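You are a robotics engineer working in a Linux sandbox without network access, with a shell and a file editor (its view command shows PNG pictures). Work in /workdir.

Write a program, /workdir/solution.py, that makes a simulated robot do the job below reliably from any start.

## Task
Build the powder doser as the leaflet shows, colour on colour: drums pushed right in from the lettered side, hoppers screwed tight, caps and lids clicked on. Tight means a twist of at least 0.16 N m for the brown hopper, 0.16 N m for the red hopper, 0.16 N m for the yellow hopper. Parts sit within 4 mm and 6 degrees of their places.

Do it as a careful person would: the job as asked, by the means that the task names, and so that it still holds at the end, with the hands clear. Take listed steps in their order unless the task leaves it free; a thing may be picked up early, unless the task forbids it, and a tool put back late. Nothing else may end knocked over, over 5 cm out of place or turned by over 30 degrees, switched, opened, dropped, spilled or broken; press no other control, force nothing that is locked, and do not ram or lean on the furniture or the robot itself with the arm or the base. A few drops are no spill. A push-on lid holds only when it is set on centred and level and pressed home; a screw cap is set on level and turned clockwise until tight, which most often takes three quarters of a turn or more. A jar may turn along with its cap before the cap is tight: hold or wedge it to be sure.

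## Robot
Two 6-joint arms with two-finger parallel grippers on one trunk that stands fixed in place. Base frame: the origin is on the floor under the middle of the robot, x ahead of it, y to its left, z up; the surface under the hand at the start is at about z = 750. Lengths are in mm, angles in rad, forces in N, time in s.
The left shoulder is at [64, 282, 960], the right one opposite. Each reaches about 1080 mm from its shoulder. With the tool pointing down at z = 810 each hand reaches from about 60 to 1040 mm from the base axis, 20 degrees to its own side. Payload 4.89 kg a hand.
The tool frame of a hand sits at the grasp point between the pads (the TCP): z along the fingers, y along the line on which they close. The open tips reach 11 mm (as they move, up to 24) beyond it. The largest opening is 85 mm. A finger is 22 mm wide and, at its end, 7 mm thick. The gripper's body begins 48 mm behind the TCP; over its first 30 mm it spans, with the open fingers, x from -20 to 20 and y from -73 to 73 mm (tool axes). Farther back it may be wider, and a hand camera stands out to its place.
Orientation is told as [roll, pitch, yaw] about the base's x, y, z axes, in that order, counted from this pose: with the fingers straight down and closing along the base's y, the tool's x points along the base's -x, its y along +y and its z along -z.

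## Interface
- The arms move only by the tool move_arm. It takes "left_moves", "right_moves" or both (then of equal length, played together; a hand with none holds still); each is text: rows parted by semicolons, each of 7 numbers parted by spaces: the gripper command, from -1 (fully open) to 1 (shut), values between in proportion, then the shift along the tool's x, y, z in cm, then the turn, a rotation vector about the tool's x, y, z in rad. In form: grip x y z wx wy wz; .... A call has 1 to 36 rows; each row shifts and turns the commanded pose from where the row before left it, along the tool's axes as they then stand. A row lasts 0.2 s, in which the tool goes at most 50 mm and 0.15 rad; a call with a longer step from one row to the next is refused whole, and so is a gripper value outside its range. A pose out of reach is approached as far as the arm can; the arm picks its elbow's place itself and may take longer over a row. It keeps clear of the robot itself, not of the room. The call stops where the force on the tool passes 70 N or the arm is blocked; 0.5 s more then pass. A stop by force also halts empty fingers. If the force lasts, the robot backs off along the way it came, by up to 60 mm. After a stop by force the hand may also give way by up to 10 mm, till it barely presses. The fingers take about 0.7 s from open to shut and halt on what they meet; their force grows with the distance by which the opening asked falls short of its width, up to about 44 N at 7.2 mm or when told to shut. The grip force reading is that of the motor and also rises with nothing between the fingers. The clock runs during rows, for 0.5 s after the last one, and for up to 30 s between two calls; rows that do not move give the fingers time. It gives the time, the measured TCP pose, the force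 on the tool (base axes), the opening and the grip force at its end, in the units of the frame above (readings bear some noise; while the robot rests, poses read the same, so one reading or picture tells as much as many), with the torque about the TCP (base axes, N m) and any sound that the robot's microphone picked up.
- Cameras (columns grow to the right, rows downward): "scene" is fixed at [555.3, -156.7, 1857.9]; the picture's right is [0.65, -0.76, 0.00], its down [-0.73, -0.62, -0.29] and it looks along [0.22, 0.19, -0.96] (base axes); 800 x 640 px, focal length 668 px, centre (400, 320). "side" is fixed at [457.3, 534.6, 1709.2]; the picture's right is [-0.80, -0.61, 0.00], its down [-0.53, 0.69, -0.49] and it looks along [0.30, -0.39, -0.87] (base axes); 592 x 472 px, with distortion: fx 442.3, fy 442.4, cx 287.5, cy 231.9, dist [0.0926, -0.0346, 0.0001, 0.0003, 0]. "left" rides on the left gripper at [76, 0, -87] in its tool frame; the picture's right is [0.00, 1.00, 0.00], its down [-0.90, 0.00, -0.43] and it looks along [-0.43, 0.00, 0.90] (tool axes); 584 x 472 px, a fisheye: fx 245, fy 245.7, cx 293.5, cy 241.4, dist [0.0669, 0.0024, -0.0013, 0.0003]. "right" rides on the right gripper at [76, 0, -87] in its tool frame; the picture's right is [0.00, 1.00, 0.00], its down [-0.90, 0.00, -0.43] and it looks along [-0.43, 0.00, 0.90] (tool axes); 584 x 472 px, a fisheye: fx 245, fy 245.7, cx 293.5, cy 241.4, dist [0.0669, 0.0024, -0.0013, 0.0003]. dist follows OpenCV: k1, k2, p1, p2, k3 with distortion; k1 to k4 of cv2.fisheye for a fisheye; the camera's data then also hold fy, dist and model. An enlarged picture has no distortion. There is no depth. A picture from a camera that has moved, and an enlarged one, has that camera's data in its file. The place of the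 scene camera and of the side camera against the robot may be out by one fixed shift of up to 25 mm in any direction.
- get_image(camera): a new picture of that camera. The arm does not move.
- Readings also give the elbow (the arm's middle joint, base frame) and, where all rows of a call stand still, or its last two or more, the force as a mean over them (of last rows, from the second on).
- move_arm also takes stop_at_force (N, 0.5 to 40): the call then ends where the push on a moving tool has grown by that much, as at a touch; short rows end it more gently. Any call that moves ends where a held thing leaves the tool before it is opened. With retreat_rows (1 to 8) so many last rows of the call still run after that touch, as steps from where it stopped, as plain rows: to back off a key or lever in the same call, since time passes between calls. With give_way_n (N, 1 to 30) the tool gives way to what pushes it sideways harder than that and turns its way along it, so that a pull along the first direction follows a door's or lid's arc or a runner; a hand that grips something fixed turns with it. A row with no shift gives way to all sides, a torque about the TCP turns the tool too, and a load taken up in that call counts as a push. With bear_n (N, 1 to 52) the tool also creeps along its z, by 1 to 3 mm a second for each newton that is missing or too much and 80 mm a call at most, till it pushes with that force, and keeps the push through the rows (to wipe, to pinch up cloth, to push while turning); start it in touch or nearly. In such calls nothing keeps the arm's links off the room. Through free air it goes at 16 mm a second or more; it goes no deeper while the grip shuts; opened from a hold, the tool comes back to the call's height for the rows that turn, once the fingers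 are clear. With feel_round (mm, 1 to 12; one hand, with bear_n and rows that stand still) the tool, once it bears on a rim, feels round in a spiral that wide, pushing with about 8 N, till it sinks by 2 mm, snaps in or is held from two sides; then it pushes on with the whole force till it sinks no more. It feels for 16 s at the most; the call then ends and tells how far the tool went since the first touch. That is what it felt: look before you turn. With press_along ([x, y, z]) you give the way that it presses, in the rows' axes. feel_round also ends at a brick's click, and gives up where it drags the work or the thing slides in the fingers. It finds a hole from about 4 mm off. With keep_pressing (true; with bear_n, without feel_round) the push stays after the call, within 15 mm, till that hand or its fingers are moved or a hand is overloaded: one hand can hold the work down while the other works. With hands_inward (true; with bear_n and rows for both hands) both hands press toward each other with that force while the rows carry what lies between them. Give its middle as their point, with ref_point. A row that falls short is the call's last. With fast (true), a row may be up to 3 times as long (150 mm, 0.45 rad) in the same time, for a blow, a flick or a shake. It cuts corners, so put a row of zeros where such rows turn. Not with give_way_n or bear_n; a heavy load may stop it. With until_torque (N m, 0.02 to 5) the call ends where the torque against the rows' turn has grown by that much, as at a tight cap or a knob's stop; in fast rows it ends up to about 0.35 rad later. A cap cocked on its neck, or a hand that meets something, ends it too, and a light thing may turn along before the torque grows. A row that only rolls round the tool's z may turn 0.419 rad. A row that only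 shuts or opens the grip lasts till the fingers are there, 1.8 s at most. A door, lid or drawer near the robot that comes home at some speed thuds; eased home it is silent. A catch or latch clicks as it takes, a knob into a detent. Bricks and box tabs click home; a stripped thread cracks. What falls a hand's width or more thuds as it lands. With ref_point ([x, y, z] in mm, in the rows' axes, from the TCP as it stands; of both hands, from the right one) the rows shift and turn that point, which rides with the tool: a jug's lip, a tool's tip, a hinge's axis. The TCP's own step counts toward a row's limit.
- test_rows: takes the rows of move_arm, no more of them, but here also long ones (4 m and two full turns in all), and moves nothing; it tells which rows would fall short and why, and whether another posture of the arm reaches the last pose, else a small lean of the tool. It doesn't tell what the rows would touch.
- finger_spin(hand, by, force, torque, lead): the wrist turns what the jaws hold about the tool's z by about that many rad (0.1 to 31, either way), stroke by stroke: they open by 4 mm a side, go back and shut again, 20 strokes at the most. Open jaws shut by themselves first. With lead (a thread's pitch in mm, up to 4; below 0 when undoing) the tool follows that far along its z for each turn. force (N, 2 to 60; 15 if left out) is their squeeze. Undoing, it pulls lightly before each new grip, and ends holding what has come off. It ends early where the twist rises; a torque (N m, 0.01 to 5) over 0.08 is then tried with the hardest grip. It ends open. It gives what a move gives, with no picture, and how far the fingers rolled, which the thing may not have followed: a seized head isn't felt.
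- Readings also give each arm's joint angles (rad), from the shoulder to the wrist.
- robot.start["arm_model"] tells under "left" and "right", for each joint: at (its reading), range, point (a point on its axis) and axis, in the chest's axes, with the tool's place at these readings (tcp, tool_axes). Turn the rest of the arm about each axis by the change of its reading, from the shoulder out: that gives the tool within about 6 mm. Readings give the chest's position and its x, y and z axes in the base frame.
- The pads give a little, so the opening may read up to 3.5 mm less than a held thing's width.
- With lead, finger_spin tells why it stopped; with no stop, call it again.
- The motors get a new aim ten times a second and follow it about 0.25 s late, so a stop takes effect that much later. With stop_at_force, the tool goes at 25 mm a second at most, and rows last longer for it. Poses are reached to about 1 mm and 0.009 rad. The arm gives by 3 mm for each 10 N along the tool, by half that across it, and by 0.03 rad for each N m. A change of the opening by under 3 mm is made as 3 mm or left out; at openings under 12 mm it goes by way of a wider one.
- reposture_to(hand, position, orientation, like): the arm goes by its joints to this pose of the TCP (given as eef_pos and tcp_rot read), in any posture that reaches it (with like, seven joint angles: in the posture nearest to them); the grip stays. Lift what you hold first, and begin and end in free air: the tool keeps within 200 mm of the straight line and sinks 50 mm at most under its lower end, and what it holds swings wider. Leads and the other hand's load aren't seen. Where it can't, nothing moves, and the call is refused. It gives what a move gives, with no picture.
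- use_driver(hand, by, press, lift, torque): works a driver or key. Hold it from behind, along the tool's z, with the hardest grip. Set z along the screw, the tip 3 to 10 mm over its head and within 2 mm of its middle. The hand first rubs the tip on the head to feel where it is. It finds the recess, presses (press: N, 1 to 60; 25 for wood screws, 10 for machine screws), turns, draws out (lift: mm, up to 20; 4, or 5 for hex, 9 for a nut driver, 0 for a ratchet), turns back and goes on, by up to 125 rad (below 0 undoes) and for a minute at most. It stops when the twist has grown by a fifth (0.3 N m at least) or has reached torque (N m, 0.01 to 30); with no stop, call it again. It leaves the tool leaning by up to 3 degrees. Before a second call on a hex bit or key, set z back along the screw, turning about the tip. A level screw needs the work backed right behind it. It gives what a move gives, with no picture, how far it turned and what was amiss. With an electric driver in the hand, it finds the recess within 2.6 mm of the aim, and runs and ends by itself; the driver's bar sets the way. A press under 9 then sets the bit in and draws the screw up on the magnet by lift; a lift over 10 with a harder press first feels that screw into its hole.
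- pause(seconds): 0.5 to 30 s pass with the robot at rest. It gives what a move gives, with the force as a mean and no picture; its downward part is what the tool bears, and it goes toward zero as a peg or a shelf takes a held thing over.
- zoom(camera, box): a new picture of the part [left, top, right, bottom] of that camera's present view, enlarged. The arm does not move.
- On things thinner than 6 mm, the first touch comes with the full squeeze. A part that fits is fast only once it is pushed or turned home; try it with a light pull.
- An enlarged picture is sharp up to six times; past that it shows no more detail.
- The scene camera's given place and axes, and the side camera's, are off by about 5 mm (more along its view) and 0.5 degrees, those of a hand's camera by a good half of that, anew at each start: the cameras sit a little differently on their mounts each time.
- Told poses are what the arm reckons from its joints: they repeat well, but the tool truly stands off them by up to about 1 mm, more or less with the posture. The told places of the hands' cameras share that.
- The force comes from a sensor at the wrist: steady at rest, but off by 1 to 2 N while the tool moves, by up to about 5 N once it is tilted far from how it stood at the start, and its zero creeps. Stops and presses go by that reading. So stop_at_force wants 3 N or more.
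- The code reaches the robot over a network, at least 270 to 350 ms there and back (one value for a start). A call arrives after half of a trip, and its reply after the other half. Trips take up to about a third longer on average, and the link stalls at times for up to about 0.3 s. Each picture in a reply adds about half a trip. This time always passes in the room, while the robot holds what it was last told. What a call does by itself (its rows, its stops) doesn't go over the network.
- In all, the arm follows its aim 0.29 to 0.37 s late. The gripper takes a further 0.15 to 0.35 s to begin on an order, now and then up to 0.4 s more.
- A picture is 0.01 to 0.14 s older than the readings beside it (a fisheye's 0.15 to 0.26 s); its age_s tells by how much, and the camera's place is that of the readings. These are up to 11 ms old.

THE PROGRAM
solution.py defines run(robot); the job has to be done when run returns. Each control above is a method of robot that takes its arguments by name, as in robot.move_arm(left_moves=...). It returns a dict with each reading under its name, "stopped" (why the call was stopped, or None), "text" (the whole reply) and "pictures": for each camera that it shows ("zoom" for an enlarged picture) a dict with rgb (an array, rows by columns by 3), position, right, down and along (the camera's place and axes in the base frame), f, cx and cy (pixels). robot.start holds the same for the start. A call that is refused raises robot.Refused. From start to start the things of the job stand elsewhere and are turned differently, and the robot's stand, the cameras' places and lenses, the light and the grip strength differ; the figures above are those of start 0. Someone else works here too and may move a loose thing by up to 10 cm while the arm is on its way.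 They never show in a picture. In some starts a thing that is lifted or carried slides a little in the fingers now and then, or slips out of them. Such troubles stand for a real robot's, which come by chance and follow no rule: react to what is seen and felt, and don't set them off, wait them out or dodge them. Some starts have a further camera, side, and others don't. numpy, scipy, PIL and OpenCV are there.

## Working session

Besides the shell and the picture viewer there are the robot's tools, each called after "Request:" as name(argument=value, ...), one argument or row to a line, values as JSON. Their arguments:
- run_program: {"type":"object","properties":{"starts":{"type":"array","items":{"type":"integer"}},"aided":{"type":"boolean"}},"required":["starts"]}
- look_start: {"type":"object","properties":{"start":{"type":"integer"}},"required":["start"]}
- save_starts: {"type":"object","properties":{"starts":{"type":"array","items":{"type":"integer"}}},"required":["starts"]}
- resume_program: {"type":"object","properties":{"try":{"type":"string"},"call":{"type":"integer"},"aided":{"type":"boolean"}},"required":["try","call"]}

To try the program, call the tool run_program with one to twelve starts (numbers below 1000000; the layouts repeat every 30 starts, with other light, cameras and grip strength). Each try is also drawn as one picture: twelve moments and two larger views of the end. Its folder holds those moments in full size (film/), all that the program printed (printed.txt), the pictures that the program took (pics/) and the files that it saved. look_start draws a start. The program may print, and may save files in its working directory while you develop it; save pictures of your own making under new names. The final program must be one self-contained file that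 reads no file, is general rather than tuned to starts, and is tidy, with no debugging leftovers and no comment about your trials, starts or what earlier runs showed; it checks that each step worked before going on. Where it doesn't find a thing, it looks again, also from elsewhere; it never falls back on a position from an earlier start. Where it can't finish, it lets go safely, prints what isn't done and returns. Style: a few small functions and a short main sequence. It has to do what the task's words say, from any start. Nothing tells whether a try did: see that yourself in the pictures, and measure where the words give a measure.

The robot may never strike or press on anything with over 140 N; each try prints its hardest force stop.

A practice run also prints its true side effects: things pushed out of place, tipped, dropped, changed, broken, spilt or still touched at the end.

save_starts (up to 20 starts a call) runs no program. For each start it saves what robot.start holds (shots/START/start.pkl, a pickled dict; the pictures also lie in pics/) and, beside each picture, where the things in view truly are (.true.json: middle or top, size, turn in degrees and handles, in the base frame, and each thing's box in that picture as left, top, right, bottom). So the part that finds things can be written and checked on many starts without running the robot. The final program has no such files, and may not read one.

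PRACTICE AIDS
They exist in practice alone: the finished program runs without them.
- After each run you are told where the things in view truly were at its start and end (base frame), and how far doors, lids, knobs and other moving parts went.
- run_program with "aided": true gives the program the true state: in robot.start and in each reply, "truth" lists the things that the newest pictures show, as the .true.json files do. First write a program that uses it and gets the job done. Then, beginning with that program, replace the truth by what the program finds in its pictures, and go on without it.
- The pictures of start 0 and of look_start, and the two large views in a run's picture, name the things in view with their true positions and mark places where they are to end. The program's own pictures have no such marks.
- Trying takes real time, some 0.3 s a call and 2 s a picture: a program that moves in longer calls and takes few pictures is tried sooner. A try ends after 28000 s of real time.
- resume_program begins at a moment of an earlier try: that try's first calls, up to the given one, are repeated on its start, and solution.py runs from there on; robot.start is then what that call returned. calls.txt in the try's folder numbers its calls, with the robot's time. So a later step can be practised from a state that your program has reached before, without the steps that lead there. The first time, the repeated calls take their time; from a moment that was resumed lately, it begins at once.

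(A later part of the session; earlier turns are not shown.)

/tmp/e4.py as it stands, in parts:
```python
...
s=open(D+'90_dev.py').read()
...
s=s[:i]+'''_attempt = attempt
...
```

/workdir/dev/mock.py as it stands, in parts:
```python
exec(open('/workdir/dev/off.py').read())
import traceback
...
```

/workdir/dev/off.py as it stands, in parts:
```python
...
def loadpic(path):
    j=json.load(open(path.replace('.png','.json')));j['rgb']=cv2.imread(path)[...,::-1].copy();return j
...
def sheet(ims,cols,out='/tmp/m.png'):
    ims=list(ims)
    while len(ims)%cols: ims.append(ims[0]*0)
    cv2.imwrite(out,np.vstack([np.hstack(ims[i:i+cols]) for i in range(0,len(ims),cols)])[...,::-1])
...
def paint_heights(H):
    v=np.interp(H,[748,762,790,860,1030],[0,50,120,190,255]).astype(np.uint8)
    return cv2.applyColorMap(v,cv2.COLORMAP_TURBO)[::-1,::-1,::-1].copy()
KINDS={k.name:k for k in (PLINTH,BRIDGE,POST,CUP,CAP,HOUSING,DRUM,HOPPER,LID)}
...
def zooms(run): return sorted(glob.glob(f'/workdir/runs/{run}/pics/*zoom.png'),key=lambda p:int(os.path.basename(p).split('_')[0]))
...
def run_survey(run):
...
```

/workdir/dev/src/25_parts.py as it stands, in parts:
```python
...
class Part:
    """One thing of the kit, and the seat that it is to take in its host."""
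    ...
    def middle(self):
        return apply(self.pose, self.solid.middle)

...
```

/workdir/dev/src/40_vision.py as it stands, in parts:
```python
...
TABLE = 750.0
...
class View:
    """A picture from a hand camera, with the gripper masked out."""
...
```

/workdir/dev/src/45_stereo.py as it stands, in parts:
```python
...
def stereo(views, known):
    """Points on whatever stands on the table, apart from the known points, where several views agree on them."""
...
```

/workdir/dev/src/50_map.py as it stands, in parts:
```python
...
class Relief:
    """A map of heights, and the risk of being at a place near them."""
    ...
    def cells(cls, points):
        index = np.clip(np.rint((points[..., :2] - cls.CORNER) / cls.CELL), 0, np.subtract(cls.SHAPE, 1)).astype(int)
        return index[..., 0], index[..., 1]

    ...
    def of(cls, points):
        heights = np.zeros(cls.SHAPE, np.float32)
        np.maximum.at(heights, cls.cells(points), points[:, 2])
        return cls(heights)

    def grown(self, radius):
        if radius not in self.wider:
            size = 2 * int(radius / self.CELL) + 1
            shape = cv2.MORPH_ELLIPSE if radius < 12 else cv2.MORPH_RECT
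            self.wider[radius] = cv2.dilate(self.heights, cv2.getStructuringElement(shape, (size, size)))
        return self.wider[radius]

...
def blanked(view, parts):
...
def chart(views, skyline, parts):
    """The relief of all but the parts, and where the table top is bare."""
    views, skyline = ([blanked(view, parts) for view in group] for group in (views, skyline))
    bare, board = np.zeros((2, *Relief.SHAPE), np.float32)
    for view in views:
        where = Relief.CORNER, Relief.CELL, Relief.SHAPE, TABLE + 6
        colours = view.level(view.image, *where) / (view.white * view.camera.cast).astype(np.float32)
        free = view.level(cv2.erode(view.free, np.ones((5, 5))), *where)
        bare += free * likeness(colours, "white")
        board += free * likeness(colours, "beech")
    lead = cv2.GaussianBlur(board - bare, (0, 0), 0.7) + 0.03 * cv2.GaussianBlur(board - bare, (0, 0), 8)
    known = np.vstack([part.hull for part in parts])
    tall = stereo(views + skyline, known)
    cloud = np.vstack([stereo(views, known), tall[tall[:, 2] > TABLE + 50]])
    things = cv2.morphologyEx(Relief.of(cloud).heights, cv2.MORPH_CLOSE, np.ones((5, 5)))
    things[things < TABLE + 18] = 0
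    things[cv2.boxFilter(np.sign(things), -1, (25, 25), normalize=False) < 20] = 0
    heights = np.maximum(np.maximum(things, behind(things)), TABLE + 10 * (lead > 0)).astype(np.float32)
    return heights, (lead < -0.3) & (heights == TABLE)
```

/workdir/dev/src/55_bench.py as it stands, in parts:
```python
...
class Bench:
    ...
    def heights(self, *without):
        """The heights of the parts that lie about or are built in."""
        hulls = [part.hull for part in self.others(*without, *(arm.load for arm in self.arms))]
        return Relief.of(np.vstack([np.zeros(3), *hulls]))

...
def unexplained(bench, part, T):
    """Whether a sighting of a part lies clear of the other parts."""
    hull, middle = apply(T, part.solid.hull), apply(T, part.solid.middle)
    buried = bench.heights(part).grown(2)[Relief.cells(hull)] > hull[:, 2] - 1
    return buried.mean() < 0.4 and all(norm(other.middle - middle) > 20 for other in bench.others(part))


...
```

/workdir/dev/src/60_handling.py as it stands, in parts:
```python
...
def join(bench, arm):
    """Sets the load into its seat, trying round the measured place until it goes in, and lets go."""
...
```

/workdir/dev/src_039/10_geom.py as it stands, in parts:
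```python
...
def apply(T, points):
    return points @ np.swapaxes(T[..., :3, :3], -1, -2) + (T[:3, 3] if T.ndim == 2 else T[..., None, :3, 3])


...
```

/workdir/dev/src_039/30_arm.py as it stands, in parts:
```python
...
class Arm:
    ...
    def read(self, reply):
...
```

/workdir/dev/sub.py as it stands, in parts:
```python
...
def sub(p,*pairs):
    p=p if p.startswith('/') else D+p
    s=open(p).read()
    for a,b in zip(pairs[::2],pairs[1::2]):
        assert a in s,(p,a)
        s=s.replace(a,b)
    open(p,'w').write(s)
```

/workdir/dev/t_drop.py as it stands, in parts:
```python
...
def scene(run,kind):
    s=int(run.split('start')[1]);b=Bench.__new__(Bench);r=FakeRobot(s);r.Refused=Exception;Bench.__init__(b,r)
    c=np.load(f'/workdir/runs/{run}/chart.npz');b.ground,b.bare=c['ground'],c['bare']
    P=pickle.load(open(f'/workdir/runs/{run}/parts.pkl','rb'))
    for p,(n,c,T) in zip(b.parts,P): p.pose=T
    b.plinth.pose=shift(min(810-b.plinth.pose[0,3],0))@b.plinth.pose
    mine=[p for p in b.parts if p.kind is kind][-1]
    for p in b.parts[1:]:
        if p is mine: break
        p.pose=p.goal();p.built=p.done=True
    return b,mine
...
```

Request:
run_program(
  starts=[41,33,35],
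  aided=true,
)

```text
start 41: the program ran to its end; ended at 417 s after 210 calls; force stops 0; side effects: none; picture: runs/040_start41/film.png
truly, at the start (base frame, mm): doser plinth middle [724.0, 103.0, 758.0], turned -87.0 degrees; doser bridge middle [871.0, 100.0, 758.0], turned -89.0 degrees; beech upright middle [855.0, 315.0, 813.0], turned -90.0 degrees; beech upright middle [863.0, -110.0, 813.0], turned -90.0 degrees; portion cup middle [590.0, 189.0, 768.0], turned 57.0 degrees; brown valve housing middle [931.0, 486.0, 779.0], turned -89.0 degrees; dosing drum middle [656.0, 410.0, 776.0], turned -90.0 degrees; portion cup middle [622.0, 589.0, 768.0], turned -148.0 degrees; red valve housing middle [555.0, -273.0, 779.0], turned -79.0 degrees; dosing drum middle [574.0, -139.0, 762.0], turned 8.0 degrees; portion cup middle [630.0, -388.0, 768.0], turned 45.0 degrees; yellow valve housing middle [616.0, -20.0, 779.0], turned 164.0 degrees; dosing drum middle [664.0, -240.0, 776.0], turned -90.0 degrees; black locking cap middle [887.0, 419.0, 768.0], turned 20.0 degrees; black locking cap middle [789.0, -188.0, 768.0], turned -150.0 degrees; brown hopper middle [829.0, 565.0, 778.0], turned 111.0 degrees
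truly, at the end (base frame, mm): doser plinth middle [724.0, 103.0, 758.0], turned -87.0 degrees; doser bridge middle [871.0, 100.0, 758.0], turned -89.0 degrees; beech upright middle [855.0, 315.0, 813.0], turned -90.0 degrees; beech upright middle [863.0, -110.0, 813.0], turned -90.0 degrees; portion cup middle [724.0, 103.0, 774.0], turned 50.0 degrees; brown valve housing middle [931.0, 486.0, 779.0], turned -89.0 degrees; dosing drum middle [656.0, 410.0, 776.0], turned -90.0 degrees; portion cup middle [720.0, 189.0, 774.0], turned 167.0 degrees; red valve housing middle [555.0, -273.0, 779.0], turned -79.0 degrees; dosing drum middle [574.0, -139.0, 762.0], turned 8.0 degrees; portion cup middle [630.0, -388.0, 768.0], turned 45.0 degrees; yellow valve housing middle [616.0, -20.0, 779.0], turned 164.0 degrees; dosing drum middle [664.0, -240.0, 776.0], turned -90.0 degrees; black locking cap middle [887.0, 419.0, 768.0], turned 20.0 degrees; black locking cap middle [789.0, -188.0, 768.0], turned -150.0 degrees; brown hopper middle [829.0, 565.0, 778.0], turned 111.0 degrees
Not done: cup, cup, upright, upright, bridge, cap, cap, red housing, brown housing, yellow housing, drum, drum, drum, red hopper, brown hopper, yellow hopper, red lid, brown lid, yellow lid

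start 33: the program ran to its end; ended at 425 s after 210 calls; force stops 0; side effects: none; picture: runs/040_start33/film.png
truly, at the start (base frame, mm): doser plinth middle [767.0, 6.0, 758.0], turned -92.0 degrees; doser bridge middle [875.0, 0.0, 758.0], turned -90.0 degrees; beech upright middle [848.0, 234.0, 813.0], turned -92.0 degrees; beech upright middle [833.0, -226.0, 813.0], turned -88.0 degrees; portion cup middle [613.0, 492.0, 768.0], turned 4.0 degrees; brown valve housing middle [871.0, 488.0, 779.0], turned 131.0 degrees; dosing drum middle [651.0, 335.0, 776.0], turned -92.0 degrees; portion cup middle [842.0, 396.0, 778.0], turned 53.0 degrees; red valve housing middle [784.0, -342.0, 789.0], turned -114.0 degrees; dosing drum middle [583.0, -301.0, 767.0], turned -84.0 degrees; portion cup middle [617.0, -197.0, 774.0], turned -144.0 degrees; yellow valve housing middle [954.0, -297.0, 779.0], turned -3.0 degrees; dosing drum middle [639.0, -364.0, 776.0], turned -88.0 degrees; black locking cap middle [929.0, 313.0, 758.0], turned 89.0 degrees; black locking cap middle [884.0, -300.0, 758.0], turned 68.0 degrees; brown hopper middle [952.0, 413.0, 778.0], turned 124.0 degrees
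truly, at the end (base frame, mm): doser plinth middle [767.0, 6.0, 758.0], turned -92.0 degrees; doser bridge middle [875.0, 0.0, 758.0], turned -90.0 degrees; beech upright middle [848.0, 234.0, 813.0], turned -92.0 degrees; beech upright middle [833.0, -226.0, 813.0], turned -88.0 degrees; portion cup middle [770.0, 90.0, 774.0], turned -40.0 degrees; brown valve housing middle [871.0, 488.0, 779.0], turned 131.0 degrees; dosing drum middle [651.0, 335.0, 776.0], turned -92.0 degrees; portion cup middle [767.0, 6.0, 774.0], turned 21.0 degrees; red valve housing middle [784.0, -342.0, 789.0], turned -114.0 degrees; dosing drum middle [583.0, -301.0, 767.0], turned -84.0 degrees; portion cup middle [617.0, -197.0, 774.0], turned -144.0 degrees; yellow valve housing middle [954.0, -297.0, 779.0], turned -3.0 degrees; dosing drum middle [639.0, -364.0, 776.0], turned -88.0 degrees; black locking cap middle [929.0, 313.0, 758.0], turned 89.0 degrees; black locking cap middle [884.0, -300.0, 758.0], turned 68.0 degrees; brown hopper middle [952.0, 413.0, 778.0], turned 124.0 degrees
Not done: cup, cup, upright, upright, bridge, cap, cap, red housing, brown housing, yellow housing, drum, drum, drum, red hopper, brown hopper, yellow hopper, red lid, brown lid, yellow lid

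start 35: the program ran to its end; ended at 411 s after 209 calls; force stops 0; side effects: none; picture: runs/040_start35/film.png
truly, at the start (base frame, mm): doser plinth middle [726.0, 52.0, 758.0], turned -85.0 degrees; doser bridge middle [865.0, 43.0, 758.0], turned -88.0 degrees; beech upright middle [838.0, 270.0, 813.0], turned -93.0 degrees; beech upright middle [855.0, -165.0, 813.0], turned -90.0 degrees; portion cup middle [604.0, 24.0, 768.0], turned -106.0 degrees; brown valve housing middle [758.0, 487.0, 789.0], turned 89.0 degrees; dosing drum middle [644.0, 376.0, 776.0], turned -93.0 degrees; portion cup middle [588.0, 196.0, 768.0], turned 171.0 degrees; red valve housing middle [942.0, -253.0, 779.0], turned 144.0 degrees; dosing drum middle [599.0, -164.0, 762.0], turned -26.0 degrees; portion cup middle [716.0, -168.0, 778.0], turned 2.0 degrees; yellow valve housing middle [946.0, -336.0, 779.0], turned -100.0 degrees; dosing drum middle [570.0, -276.0, 762.0], turned 9.0 degrees; black locking cap middle [928.0, 456.0, 758.0], turned 158.0 degrees; black locking cap middle [794.0, -161.0, 768.0], turned 96.0 degrees; brown hopper middle [867.0, 518.0, 778.0], turned 61.0 degrees
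truly, at the end (base frame, mm): doser plinth middle [726.0, 52.0, 758.0], turned -85.0 degrees; doser bridge middle [865.0, 43.0, 758.0], turned -88.0 degrees; beech upright middle [838.0, 270.0, 813.0], turned -93.0 degrees; beech upright middle [855.0, -165.0, 813.0], turned -90.0 degrees; portion cup middle [726.0, 52.0, 774.0], turned -105.0 degrees; brown valve housing middle [758.0, 487.0, 789.0], turned 89.0 degrees; dosing drum middle [644.0, 376.0, 776.0], turned -93.0 degrees; portion cup middle [718.0, 136.0, 774.0], turned 151.0 degrees; red valve housing middle [942.0, -253.0, 779.0], turned 144.0 degrees; dosing drum middle [599.0, -164.0, 762.0], turned -26.0 degrees; portion cup middle [716.0, -168.0, 778.0], turned 2.0 degrees; yellow valve housing middle [946.0, -336.0, 779.0], turned -100.0 degrees; dosing drum middle [570.0, -276.0, 762.0], turned 9.0 degrees; black locking cap middle [928.0, 456.0, 758.0], turned 158.0 degrees; black locking cap middle [794.0, -161.0, 768.0], turned 96.0 degrees; brown hopper middle [867.0, 518.0, 778.0], turned 61.0 degrees
Not done: cup, cup, upright, upright, bridge, cap, cap, red housing, brown housing, yellow housing, drum, drum, drum, red hopper, brown hopper, yellow hopper, red lid, brown lid, yellow lid
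```

```bash
cd /workdir; export OMP_NUM_THREADS=1; for s in 41 33 35; do grep "sight\|fix\|STEP\|MISHAP\|BUG\|END" runs/040_start$s/log.txt | cut -c1-170 | grep -v "TIME UP" | awk '!/STEP advance/ || n++<3' ; done | head -90; cat > /tmp/v1.py <<'E'
exec(open('/workdir/dev/off.py').read())
ims=[]
for run in sys.argv[2:]:
    z=np.load(f'/workdir/runs/{run}/chart.npz');H=z['ground']
    hull=np.vstack([apply(T,KINDS[n].solid.hull) for n,c,T in pickle.load(open(f'/workdir/runs/{run}/parts.pkl','rb')) if T is not None])
    o=paint_heights(H[80:500,75:775])
    P=cv2.morphologyEx(Relief.of(hull).grown(2),cv2.MORPH_CLOSE,np.ones((3,3)))[80:500,75:775][::-1,::-1]>0
    e=P&~cv2.erode(P.astype(np.uint8),np.ones((3,3))).astype(bool)
    o[e]=255
    cv2.putText(o,run,(4,410),0,.6,(255,255,255),2);ims.append(o)
sheet(ims,int(sys.argv[1]))
E
cp /tmp/v1.py dev/v_charts.py; python dev/v_charts.py 2 040_start41 040_start33 040_start35
```

```text
     0 c0 p0 STEP survey  wall 0 cpu 4
    96 c67 p32   sight plinth slate 0.60@[721 102 761] 0.38@[716 187 762] 0.30@[727  17 760]
   158 c90 p42   sight bridge beech 0.53@[871  99 758] 0.44@[870 184 758] 0.29@[872  34 760]
   158 c90 p42   sight upright beech 0.53@[856 314 813] 0.50@[ 863 -112  812] 0.38@[869 141 761] 0.34@[868 238 759]
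   158 c90 p42   sight cup white 0.56@[ 629 -390  767] 0.56@[590 188 768] 0.48@[622 588 767] 0.34@[951 190 768] 0.29@[973  72 793]
   158 c90 p42   sight housing red 0.46@[ 554 -275  777] 0.20@[ 930 -371  780] 0.19@[762 405 767]
   158 c90 p42   sight housing brown 0.41@[932 485 778] 0.17@[841 571 785] 0.16@[818 559 781]
   158 c90 p42   sight housing yellow 0.40@[616 -22 777] 0.22@[ 655 -301  772] 0.20@[ 647 -283  785]
   158 c90 p42   sight hopper red 0.46@[ 920 -387  776] 0.20@[ 555 -274  818] 0.15@[757 403 783]
   158 c90 p42   sight hopper brown 0.41@[828 564 778] 0.15@[933 465 776]
   158 c90 p42   sight hopper yellow 0.39@[ 767 -302  797] 0.18@[ 654 -287  769] 0.16@[620 -24 810]
   158 c90 p42   sight lid red 0.61@[760 406 772] 0.32@[761 406 760] 0.21@[ 557 -273  771]
   158 c90 p42   sight lid brown 0.47@[732 558 767] 0.21@[932 486 777] 0.16@[941  25 781]
   158 c90 p42   sight lid yellow 0.71@[ 662 -301  772] 0.24@[ 647 -308  745] 0.23@[615 -20 776]
   158 c90 p42   sight drum white 0.70@[656 409 776] 0.70@[ 573 -140  760] 0.67@[ 663 -241  775] 0.35@[1045  175  772] 0.31@[937 235 765]
   158 c90 p42   sight cap black 0.47@[ 789 -190  766] 0.45@[888 418 768] 0.33@[724 -44 774] 0.28@[706 188 767]
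   272 c153 p72 fix [1.5 1.1 4.9] [ 0.  -0.2  0.2] [-0.3  0.3 -3.6] [-0.2 -0.2 -0. ]
   272 c153 p72 STEP draw_near plinth 0 wall 406 cpu 103
   309 c158 p74 STEP draw_near bridge 0 wall 437 cpu 103
   317 c162 p76 STEP advance cup 0.0 wall 450 cpu 104
   359 c183 p82 STEP advance cup 0.0 wall 502 cpu 106
   366 c187 p84 STEP advance cup 85.0 wall 511 cpu 107
   412 c208 p90 STEP withdraw  wall 575 cpu 109
   417 c210 p90 END wall 579 cpu 110 mem 355
     0 c0 p0 STEP survey  wall 0 cpu 4
    97 c67 p32   sight plinth slate 0.43@[768   5 757] 0.31@[765 -75 756] 0.25@[772  89 757]
   158 c90 p42   sight bridge beech 0.59@[876   1 758] 0.41@[876 -84 758] 0.40@[876  86 758]
   158 c90 p42   sight upright beech 0.60@[ 834 -225  814] 0.49@[848 236 814] 0.40@[875 120 760] 0.38@[ 874 -117  761]
   158 c90 p42   sight cup white 0.49@[ 618 -197  774] 0.44@[843 397 778] 0.40@[614 494 770] 0.32@[955 -49 763] 0.28@[955  69 760]
   158 c90 p42   sight housing red 0.45@[ 785 -341  789] 0.16@[ 907 -415  779] 0.16@[756 330 759]
   158 c90 p42   sight housing brown 0.42@[872 490 779] 0.19@[962 393 785] 0.14@[ 785 -341  788]
   158 c90 p42   sight housing yellow 0.49@[ 956 -296  777] 0.19@[ 626 -436  776] 0.17@[ 749 -415  796]
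   158 c90 p42   sight hopper red 0.47@[ 898 -412  782] 0.17@[ 787 -338  824] 0.17@[756 330 764]
   158 c90 p42   sight hopper brown 0.37@[953 415 777] 0.17@[860 503 779] 0.16@[702 419 771]
   158 c90 p42   sight hopper yellow 0.45@[ 729 -429  788] 0.20@[ 633 -440  765] 0.14@[ 954 -276  782]
   158 c90 p42   sight lid red 0.61@[756 330 773] 0.25@[ 788 -344  786] 0.20@[ 923 -411  765]
   158 c90 p42   sight lid brown 0.49@[703 420 773] 0.21@[706 422 754] 0.19@[875 490 778]
   158 c90 p42   sight lid yellow 0.67@[ 632 -440  773] 0.23@[ 955 -297  785]
   158 c90 p42   sight drum white 0.67@[ 584 -299  767] 0.67@[ 640 -363  777] 0.63@[652 337 777] 0.35@[ 929 -198  761] 0.26@[924 -87 777]
   158 c90 p42   sight cap black 0.46@[931 314 757] 0.30@[ 758 -139  760] 0.29@[766 151 770] 0.28@[ 885 -299  757]
   272 c153 p72 fix [ 3.2 -0.  -0.2] [ 0.  -0.2  0.3] [-1.4 -1.8 -1.5] [-0.2 -0.2  0. ]
   272 c153 p72 STEP draw_near plinth 0 wall 407 cpu 100
   310 c158 p74 STEP draw_near bridge 0 wall 439 cpu 100
   320 c162 p76 STEP advance cup 0.0 wall 450 cpu 101
   366 c183 p82 STEP advance cup 0.0 wall 512 cpu 103
   372 c187 p84 STEP advance cup 85.0 wall 520 cpu 103
   419 c208 p90 STEP withdraw  wall 582 cpu 106
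   425 c210 p90 END wall 586 cpu 107 mem 354
     0 c0 p0 STEP survey  wall 0 cpu 4
    96 c67 p32   sight plinth slate 0.57@[726  50 751] 0.38@[718 134 751] 0.32@[736 -33 755]
   157 c90 p42   sight bridge beech 0.61@[865  42 758] 0.42@[861 127 758] 0.37@[868 -42 759]
   157 c90 p42   sight upright beech 0.55@[837 269 813] 0.44@[ 855 -166  813] 0.34@[867 -76 761] 0.31@[865  18 760]
   157 c90 p42   sight cup white 0.60@[587 194 769] 0.51@[ 716 -169  778] 0.51@[604  23 770] 0.37@[935 172 801] 0.32@[940  14 778]
   157 c90 p42   sight housing red 0.42@[ 941 -254  779] 0.22@[751 370 757]
   157 c90 p42   sight housing brown 0.49@[758 486 789] 0.21@[850 520 784] 0.18@[617 533 765]
   157 c90 p42   sight housing yellow 0.43@[ 945 -337  779] 0.20@[ 638 -364  776]
   157 c90 p42   sight hopper red 0.26@[ 855 -356  799] 0.17@[746 367 767]
   157 c90 p42   sight hopper brown 0.39@[866 517 779] 0.20@[762 487 781] 0.15@[617 534 777]
   157 c90 p42   sight hopper yellow 0.45@[ 745 -376  788] 0.20@[ 644 -349  762] 0.20@[ 644 -369  769]
   157 c90 p42   sight lid red 0.62@[747 366 773] 0.24@[ 936 -255  788] 0.24@[ 944 -253  765]
   157 c90 p42   sight lid brown 0.61@[621 539 763] 0.24@[761 483 786] 0.16@[607 534 763]
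   157 c90 p42   sight lid yellow 0.61@[ 643 -369  773] 0.24@[ 947 -339  773] 0.20@[ 989 -465  771]
   157 c90 p42   sight drum white 0.72@[643 375 776] 0.62@[ 570 -277  762] 0.60@[ 599 -164  761] 0.35@[928 -28 771] 0.34@[943 226 759]
   157 c90 p42   sight cap black 0.60@[928 455 758] 0.43@[ 794 -162  767] 0.30@[707 193 757] 0.24@[745 -93 764]
   271 c153 p72 fix [ 0.3  2.4 -6.2] [0.  0.1 0. ] [ 1.9 -1.6 -2.8] [-0.1 -0.2 -0.2]
   271 c153 p72 STEP draw_near plinth 0 wall 407 cpu 105
   308 c158 p74 STEP draw_near bridge 0 wall 438 cpu 105
   317 c162 p76 STEP advance cup 0.0 wall 449 cpu 106
   359 c183 p82 STEP advance cup 0.0 wall 504 cpu 108
   366 c187 p84 STEP advance cup 85.0 wall 512 cpu 109
   406 c207 p90 STEP withdraw  wall 568 cpu 111
   411 c209 p90 END wall 572 cpu 112 mem 354
```

View /tmp/m.png

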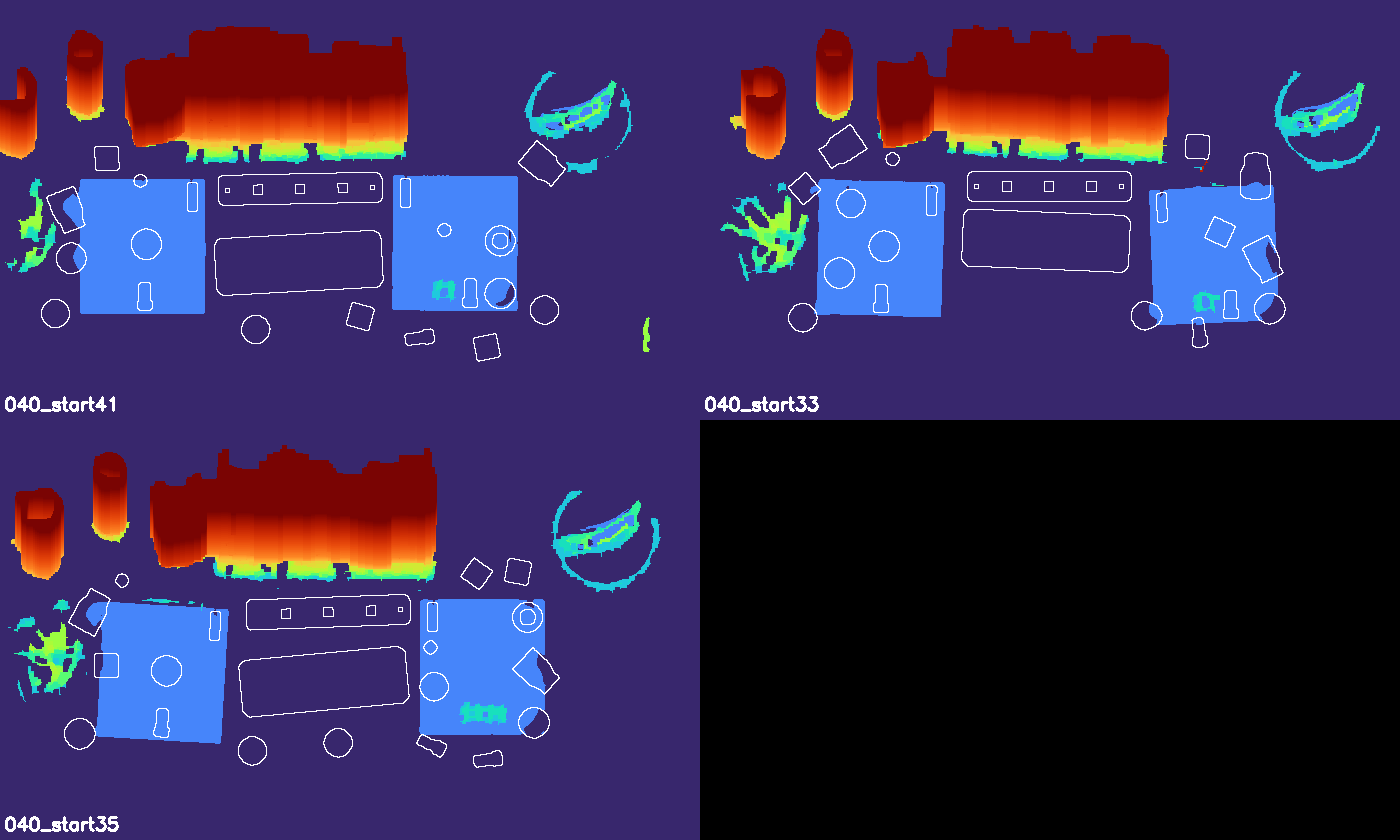

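```bash
cd /workdir; export OMP_NUM_THREADS=1; cat > /tmp/c1.py <<'E'
exec(open('/workdir/dev/off.py').read())
def load_parts(run):
    out=[]
    for n,c,T in pickle.load(open(f'/workdir/runs/{run}/parts.pkl','rb')):
        if T is not None: p=Part(KINDS[n],c);p.pose=T;out.append(p)
    return out
for d in sorted(glob.glob('/workdir/runs/0[34][034]_start*/parts.pkl')):
    run=d.split('/')[3];P=load_parts(run);o=[]
    for p in P:
        R=Relief.of(np.vstack([q.hull for q in P if q is not p]));h=p.hull
        b=[(R.grown(r)[Relief.cells(h)]>h[:,2]-1).mean() for r in (2,4)]
        if b[1]>.08: o.append('%s@%s %.2f/%.2f'%(p,p.middle.round(),*b))
    print(run,len(P),o)
for d in sorted(glob.glob('/workdir/runs/040_start*/chart.npz'))+[f'/workdir/dev/found/chart{s}.pkl' for s in [0,2,4,8,11,12,18,19]]:
    H=np.load(d)['ground'] if d.endswith('npz') else pickle.load(open(d,'rb'))[0]
    for lev in (45,90):
        m=(H>TABLE+lev).astype(np.uint8);n,lab=cv2.connectedComponents(cv2.dilate(m,np.ones((7,7))));out=[]
        for k in range(1,n):
            c=(lab==k)&(m>0)
            if c.sum()<200:
                p=np.argwhere(c).mean(0)*2+Relief.CORNER
                out.append('%d@(%d,%d)h%d[%dx%d]'%(c.sum(),*p,H[c].max(),*(np.ptp(np.argwhere(c),axis=0)+1)))
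        print(d[-22:],lev,' '.join(out))
E
python /tmp/c1.py
```

```text
033_start0 21 []
033_start1 21 []
033_start12 21 []
033_start14 21 []
033_start19 21 []
033_start3 21 []
033_start4 21 []
033_start5 21 []
033_start8 21 []
033_start9 21 []
034_start10 21 []
034_start11 21 []
034_start15 21 []
034_start16 21 []
034_start17 21 []
034_start18 21 []
034_start2 21 []
034_start4 21 []
034_start6 21 []
034_start7 21 []
040_start33 21 ['cap@[766. 151. 770.] 0.23/0.28']
040_start35 21 []
040_start41 21 []
/040_start33/chart.npz 45 113@(744,543)h805[22x20] 118@(800,545)h805[15x24] 57@(796,590)h805[12x11] 21@(915,-308)h985[12x8]
/040_start33/chart.npz 90 21@(915,-308)h985[12x8]
/040_start35/chart.npz 45 56@(749,591)h805[10x9] 79@(797,599)h805[13x10] 32@(793,635)h805[10x7] 2@(815,569)h805[2x6]
/040_start35/chart.npz 90 
/040_start41/chart.npz 45 10@(796,647)h805[7x7]
/040_start41/chart.npz 90 
r/dev/found/chart0.pkl 45 109@(842,595)h810[12x17] 116@(900,588)h805[16x23] 57@(895,637)h805[10x11] 24@(913,-84)h805[3x13] 64@(1051,645)h840[9x11]
r/dev/found/chart0.pkl 90 
r/dev/found/chart2.pkl 45 82@(842,490)h810[13x12] 78@(897,498)h810[17x9] 54@(897,537)h805[9x11] 1@(904,466)h800[1x1]
r/dev/found/chart2.pkl 90 
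r/dev/found/chart4.pkl 45 90@(845,599)h810[13x15] 45@(895,637)h805[10x11]
r/dev/found/chart4.pkl 90 
r/dev/found/chart8.pkl 45 13@(743,643)h800[12x6] 86@(796,651)h805[14x11] 4@(793,684)h805[3x2] 2@(821,622)h800[2x1]
r/dev/found/chart8.pkl 90 1@(952,298)h845[1x1]
/dev/found/chart11.pkl 45 7@(752,644)h800[7x1] 73@(796,646)h805[18x19]
/dev/found/chart11.pkl 90 
/dev/found/chart12.pkl 45 55@(800,594)h805[11x16] 82@(846,599)h805[14x11] 29@(843,636)h805[7x9] 1@(864,574)h800[1x1]
/dev/found/chart12.pkl 90 
/dev/found/chart18.pkl 45 45@(797,643)h815[9x7] 71@(847,647)h805[14x13] 1@(840,688)h805[1x1]
/dev/found/chart18.pkl 90 
/dev/found/chart19.pkl 45 62@(845,501)h815[11x14] 26@(894,539)h800[9x5] 48@(896,500)h805[9x16]
/dev/found/chart19.pkl 90 
```

```bash
cd /workdir; export OMP_NUM_THREADS=1; cat >> dev/off.py <<'E'
def load_parts(run):
    out=[]
    for n,c,T in pickle.load(open(f'/workdir/runs/{run}/parts.pkl','rb')):
        if T is not None: p=Part(KINDS[n],c);p.pose=T;out.append(p)
    return out
E
cat > /tmp/c2.py <<'E'
exec(open('/workdir/dev/off.py').read())
for run in sys.argv[1:]:
    sv=run_survey(run);fs=zooms(run);parts=load_parts(run)
    if sv[0].camera is sv[-1].camera: print('one camera only',run)
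    sky=[View(loadpic(f),sv[-(i//15)].camera,85) for i,f in enumerate(fs[42:72])]
    views,sky=([blanked(v,parts) for v in g] for g in (sv,sky));known=np.vstack([p.hull for p in parts])
    pickle.dump((stereo(views,known),stereo(views+sky,known)),open(f'/tmp/cloud_{run}.pkl','wb'))
E
(python /tmp/c2.py 040_start33 &  python /tmp/c2.py 040_start35 040_start41; wait); cat > /tmp/c3.py <<'E'
exec(open('/workdir/dev/off.py').read())
ims=[]
for run in ['040_start33','040_start35','040_start41']:
    low,tall=pickle.load(open(f'/tmp/cloud_{run}.pkl','rb'))
    t=cv2.morphologyEx(Relief.of(np.vstack([low,tall[tall[:,2]>TABLE+50]])).heights,cv2.MORPH_CLOSE,np.ones((5,5)));t[t<TABLE+18]=0
    o=paint_heights(np.maximum(t,750)[250:500,75:775])
    m=(t>TABLE+85).astype(np.float32);c=cv2.boxFilter(m,-1,(25,25),normalize=False)
    o[((c<50)&(m>0))[250:500,75:775][::-1,::-1]]=255
    ims.append(cv2.resize(o,None,fx=2,fy=2,interpolation=cv2.INTER_NEAREST))
sheet(ims,1)
E
python /tmp/c3.py
```

```text
one camera only 040_start33
one camera only 040_start35
one camera only 040_start41
```

View /tmp/m.png

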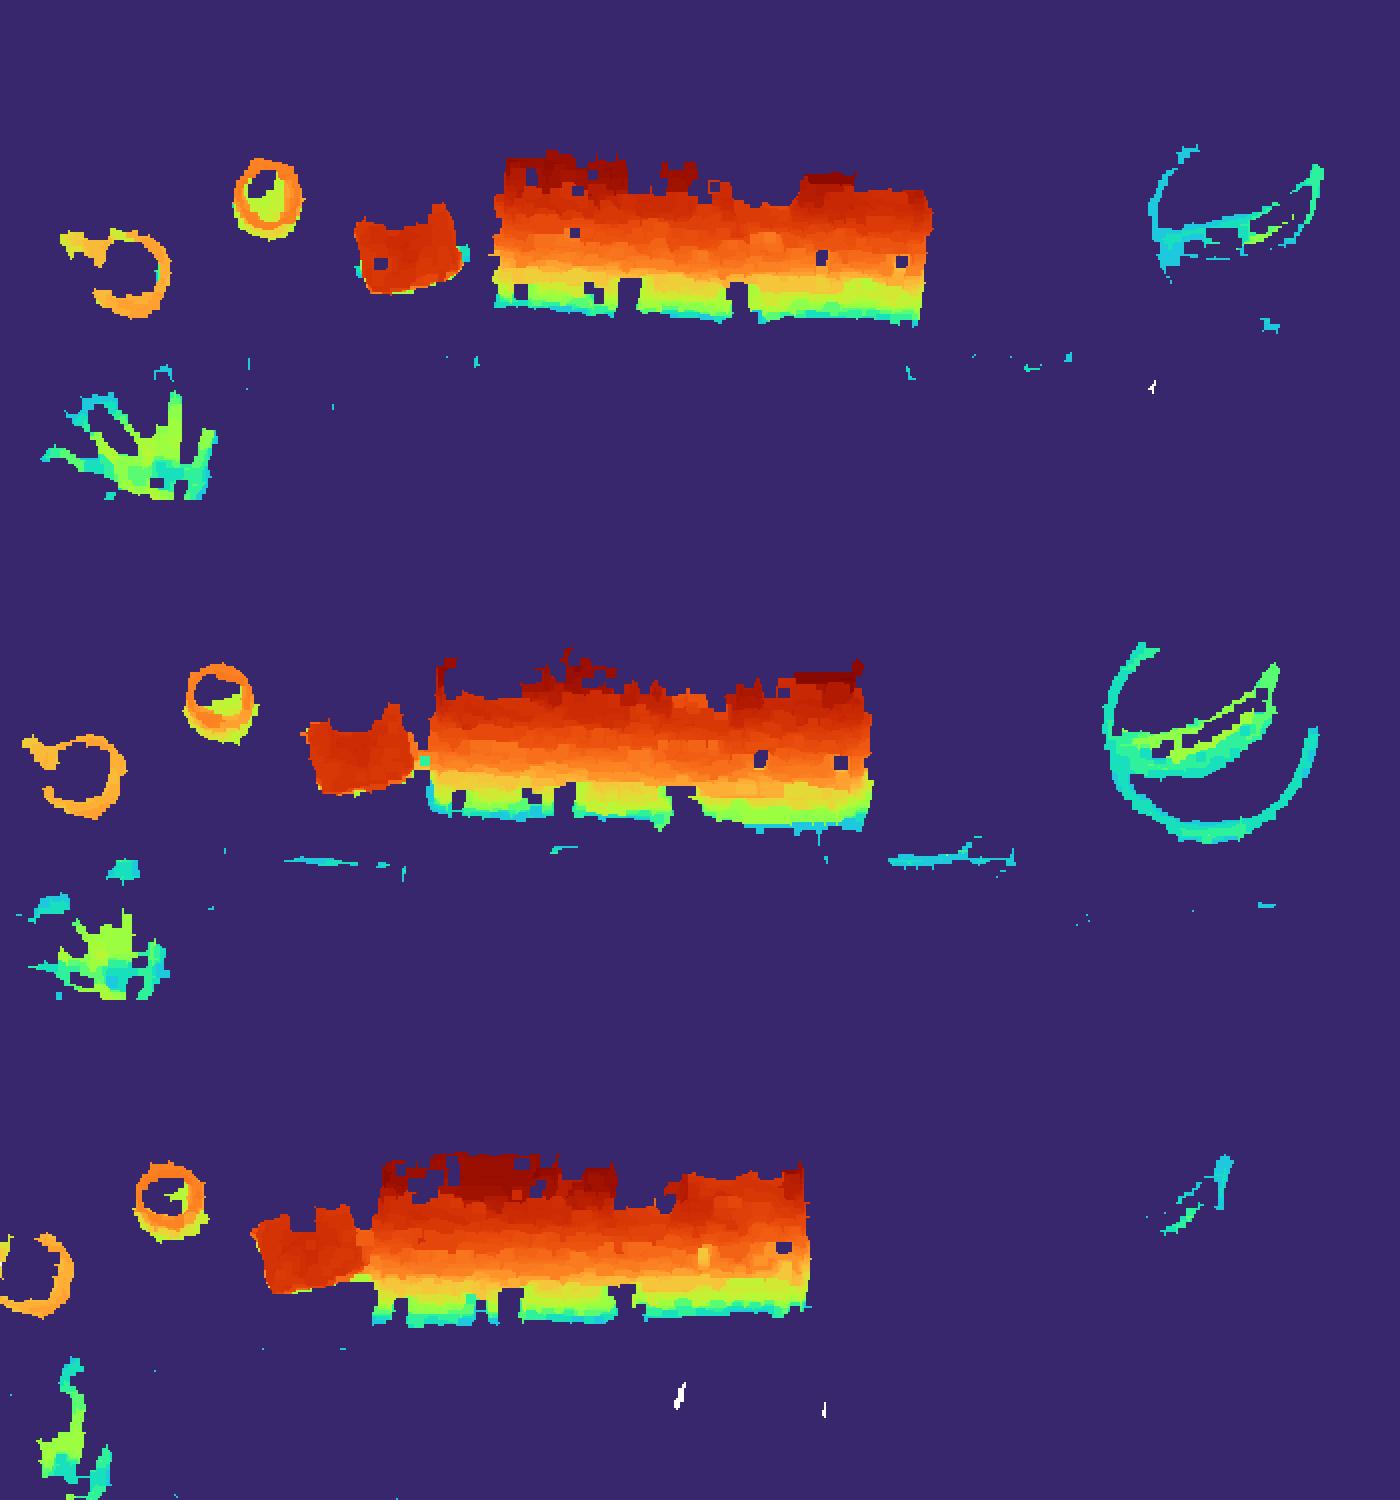

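```bash
cd /workdir; export OMP_NUM_THREADS=1; python - <<'E'
exec(open('/workdir/dev/sub.py').read())
sub('50_map.py',"""    things[things < TABLE + 18] = 0
    things[cv2.boxFilter(np.sign(things), -1, (25, 25), normalize=False) < 20] = 0
""","""    things[things < TABLE + 18] = 0
    for height, least in ((85, 50), (0, 20)):  # specks are false matches
        above = things > TABLE + height
        things[above & (cv2.boxFilter(np.float32(above), -1, (25, 25), normalize=False) < least)] = 0
""")
sub('55_bench.py',"bench.heights(part).grown(2)[Relief.cells(hull)]","bench.heights(part).grown(4)[Relief.cells(hull)]","buried.mean() < 0.4","buried.mean() < 0.2")
E
python - <<'E'
exec(open('/workdir/dev/off.py').read())
run='040_start35';sv=run_survey(run)[:8];H,b=chart(sv,sv[:2],load_parts(run));print(H.dtype,H.max(),b.sum())
E
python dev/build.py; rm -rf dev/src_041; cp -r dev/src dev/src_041
```

```text
float32 800.0 119790
2108 lines
```

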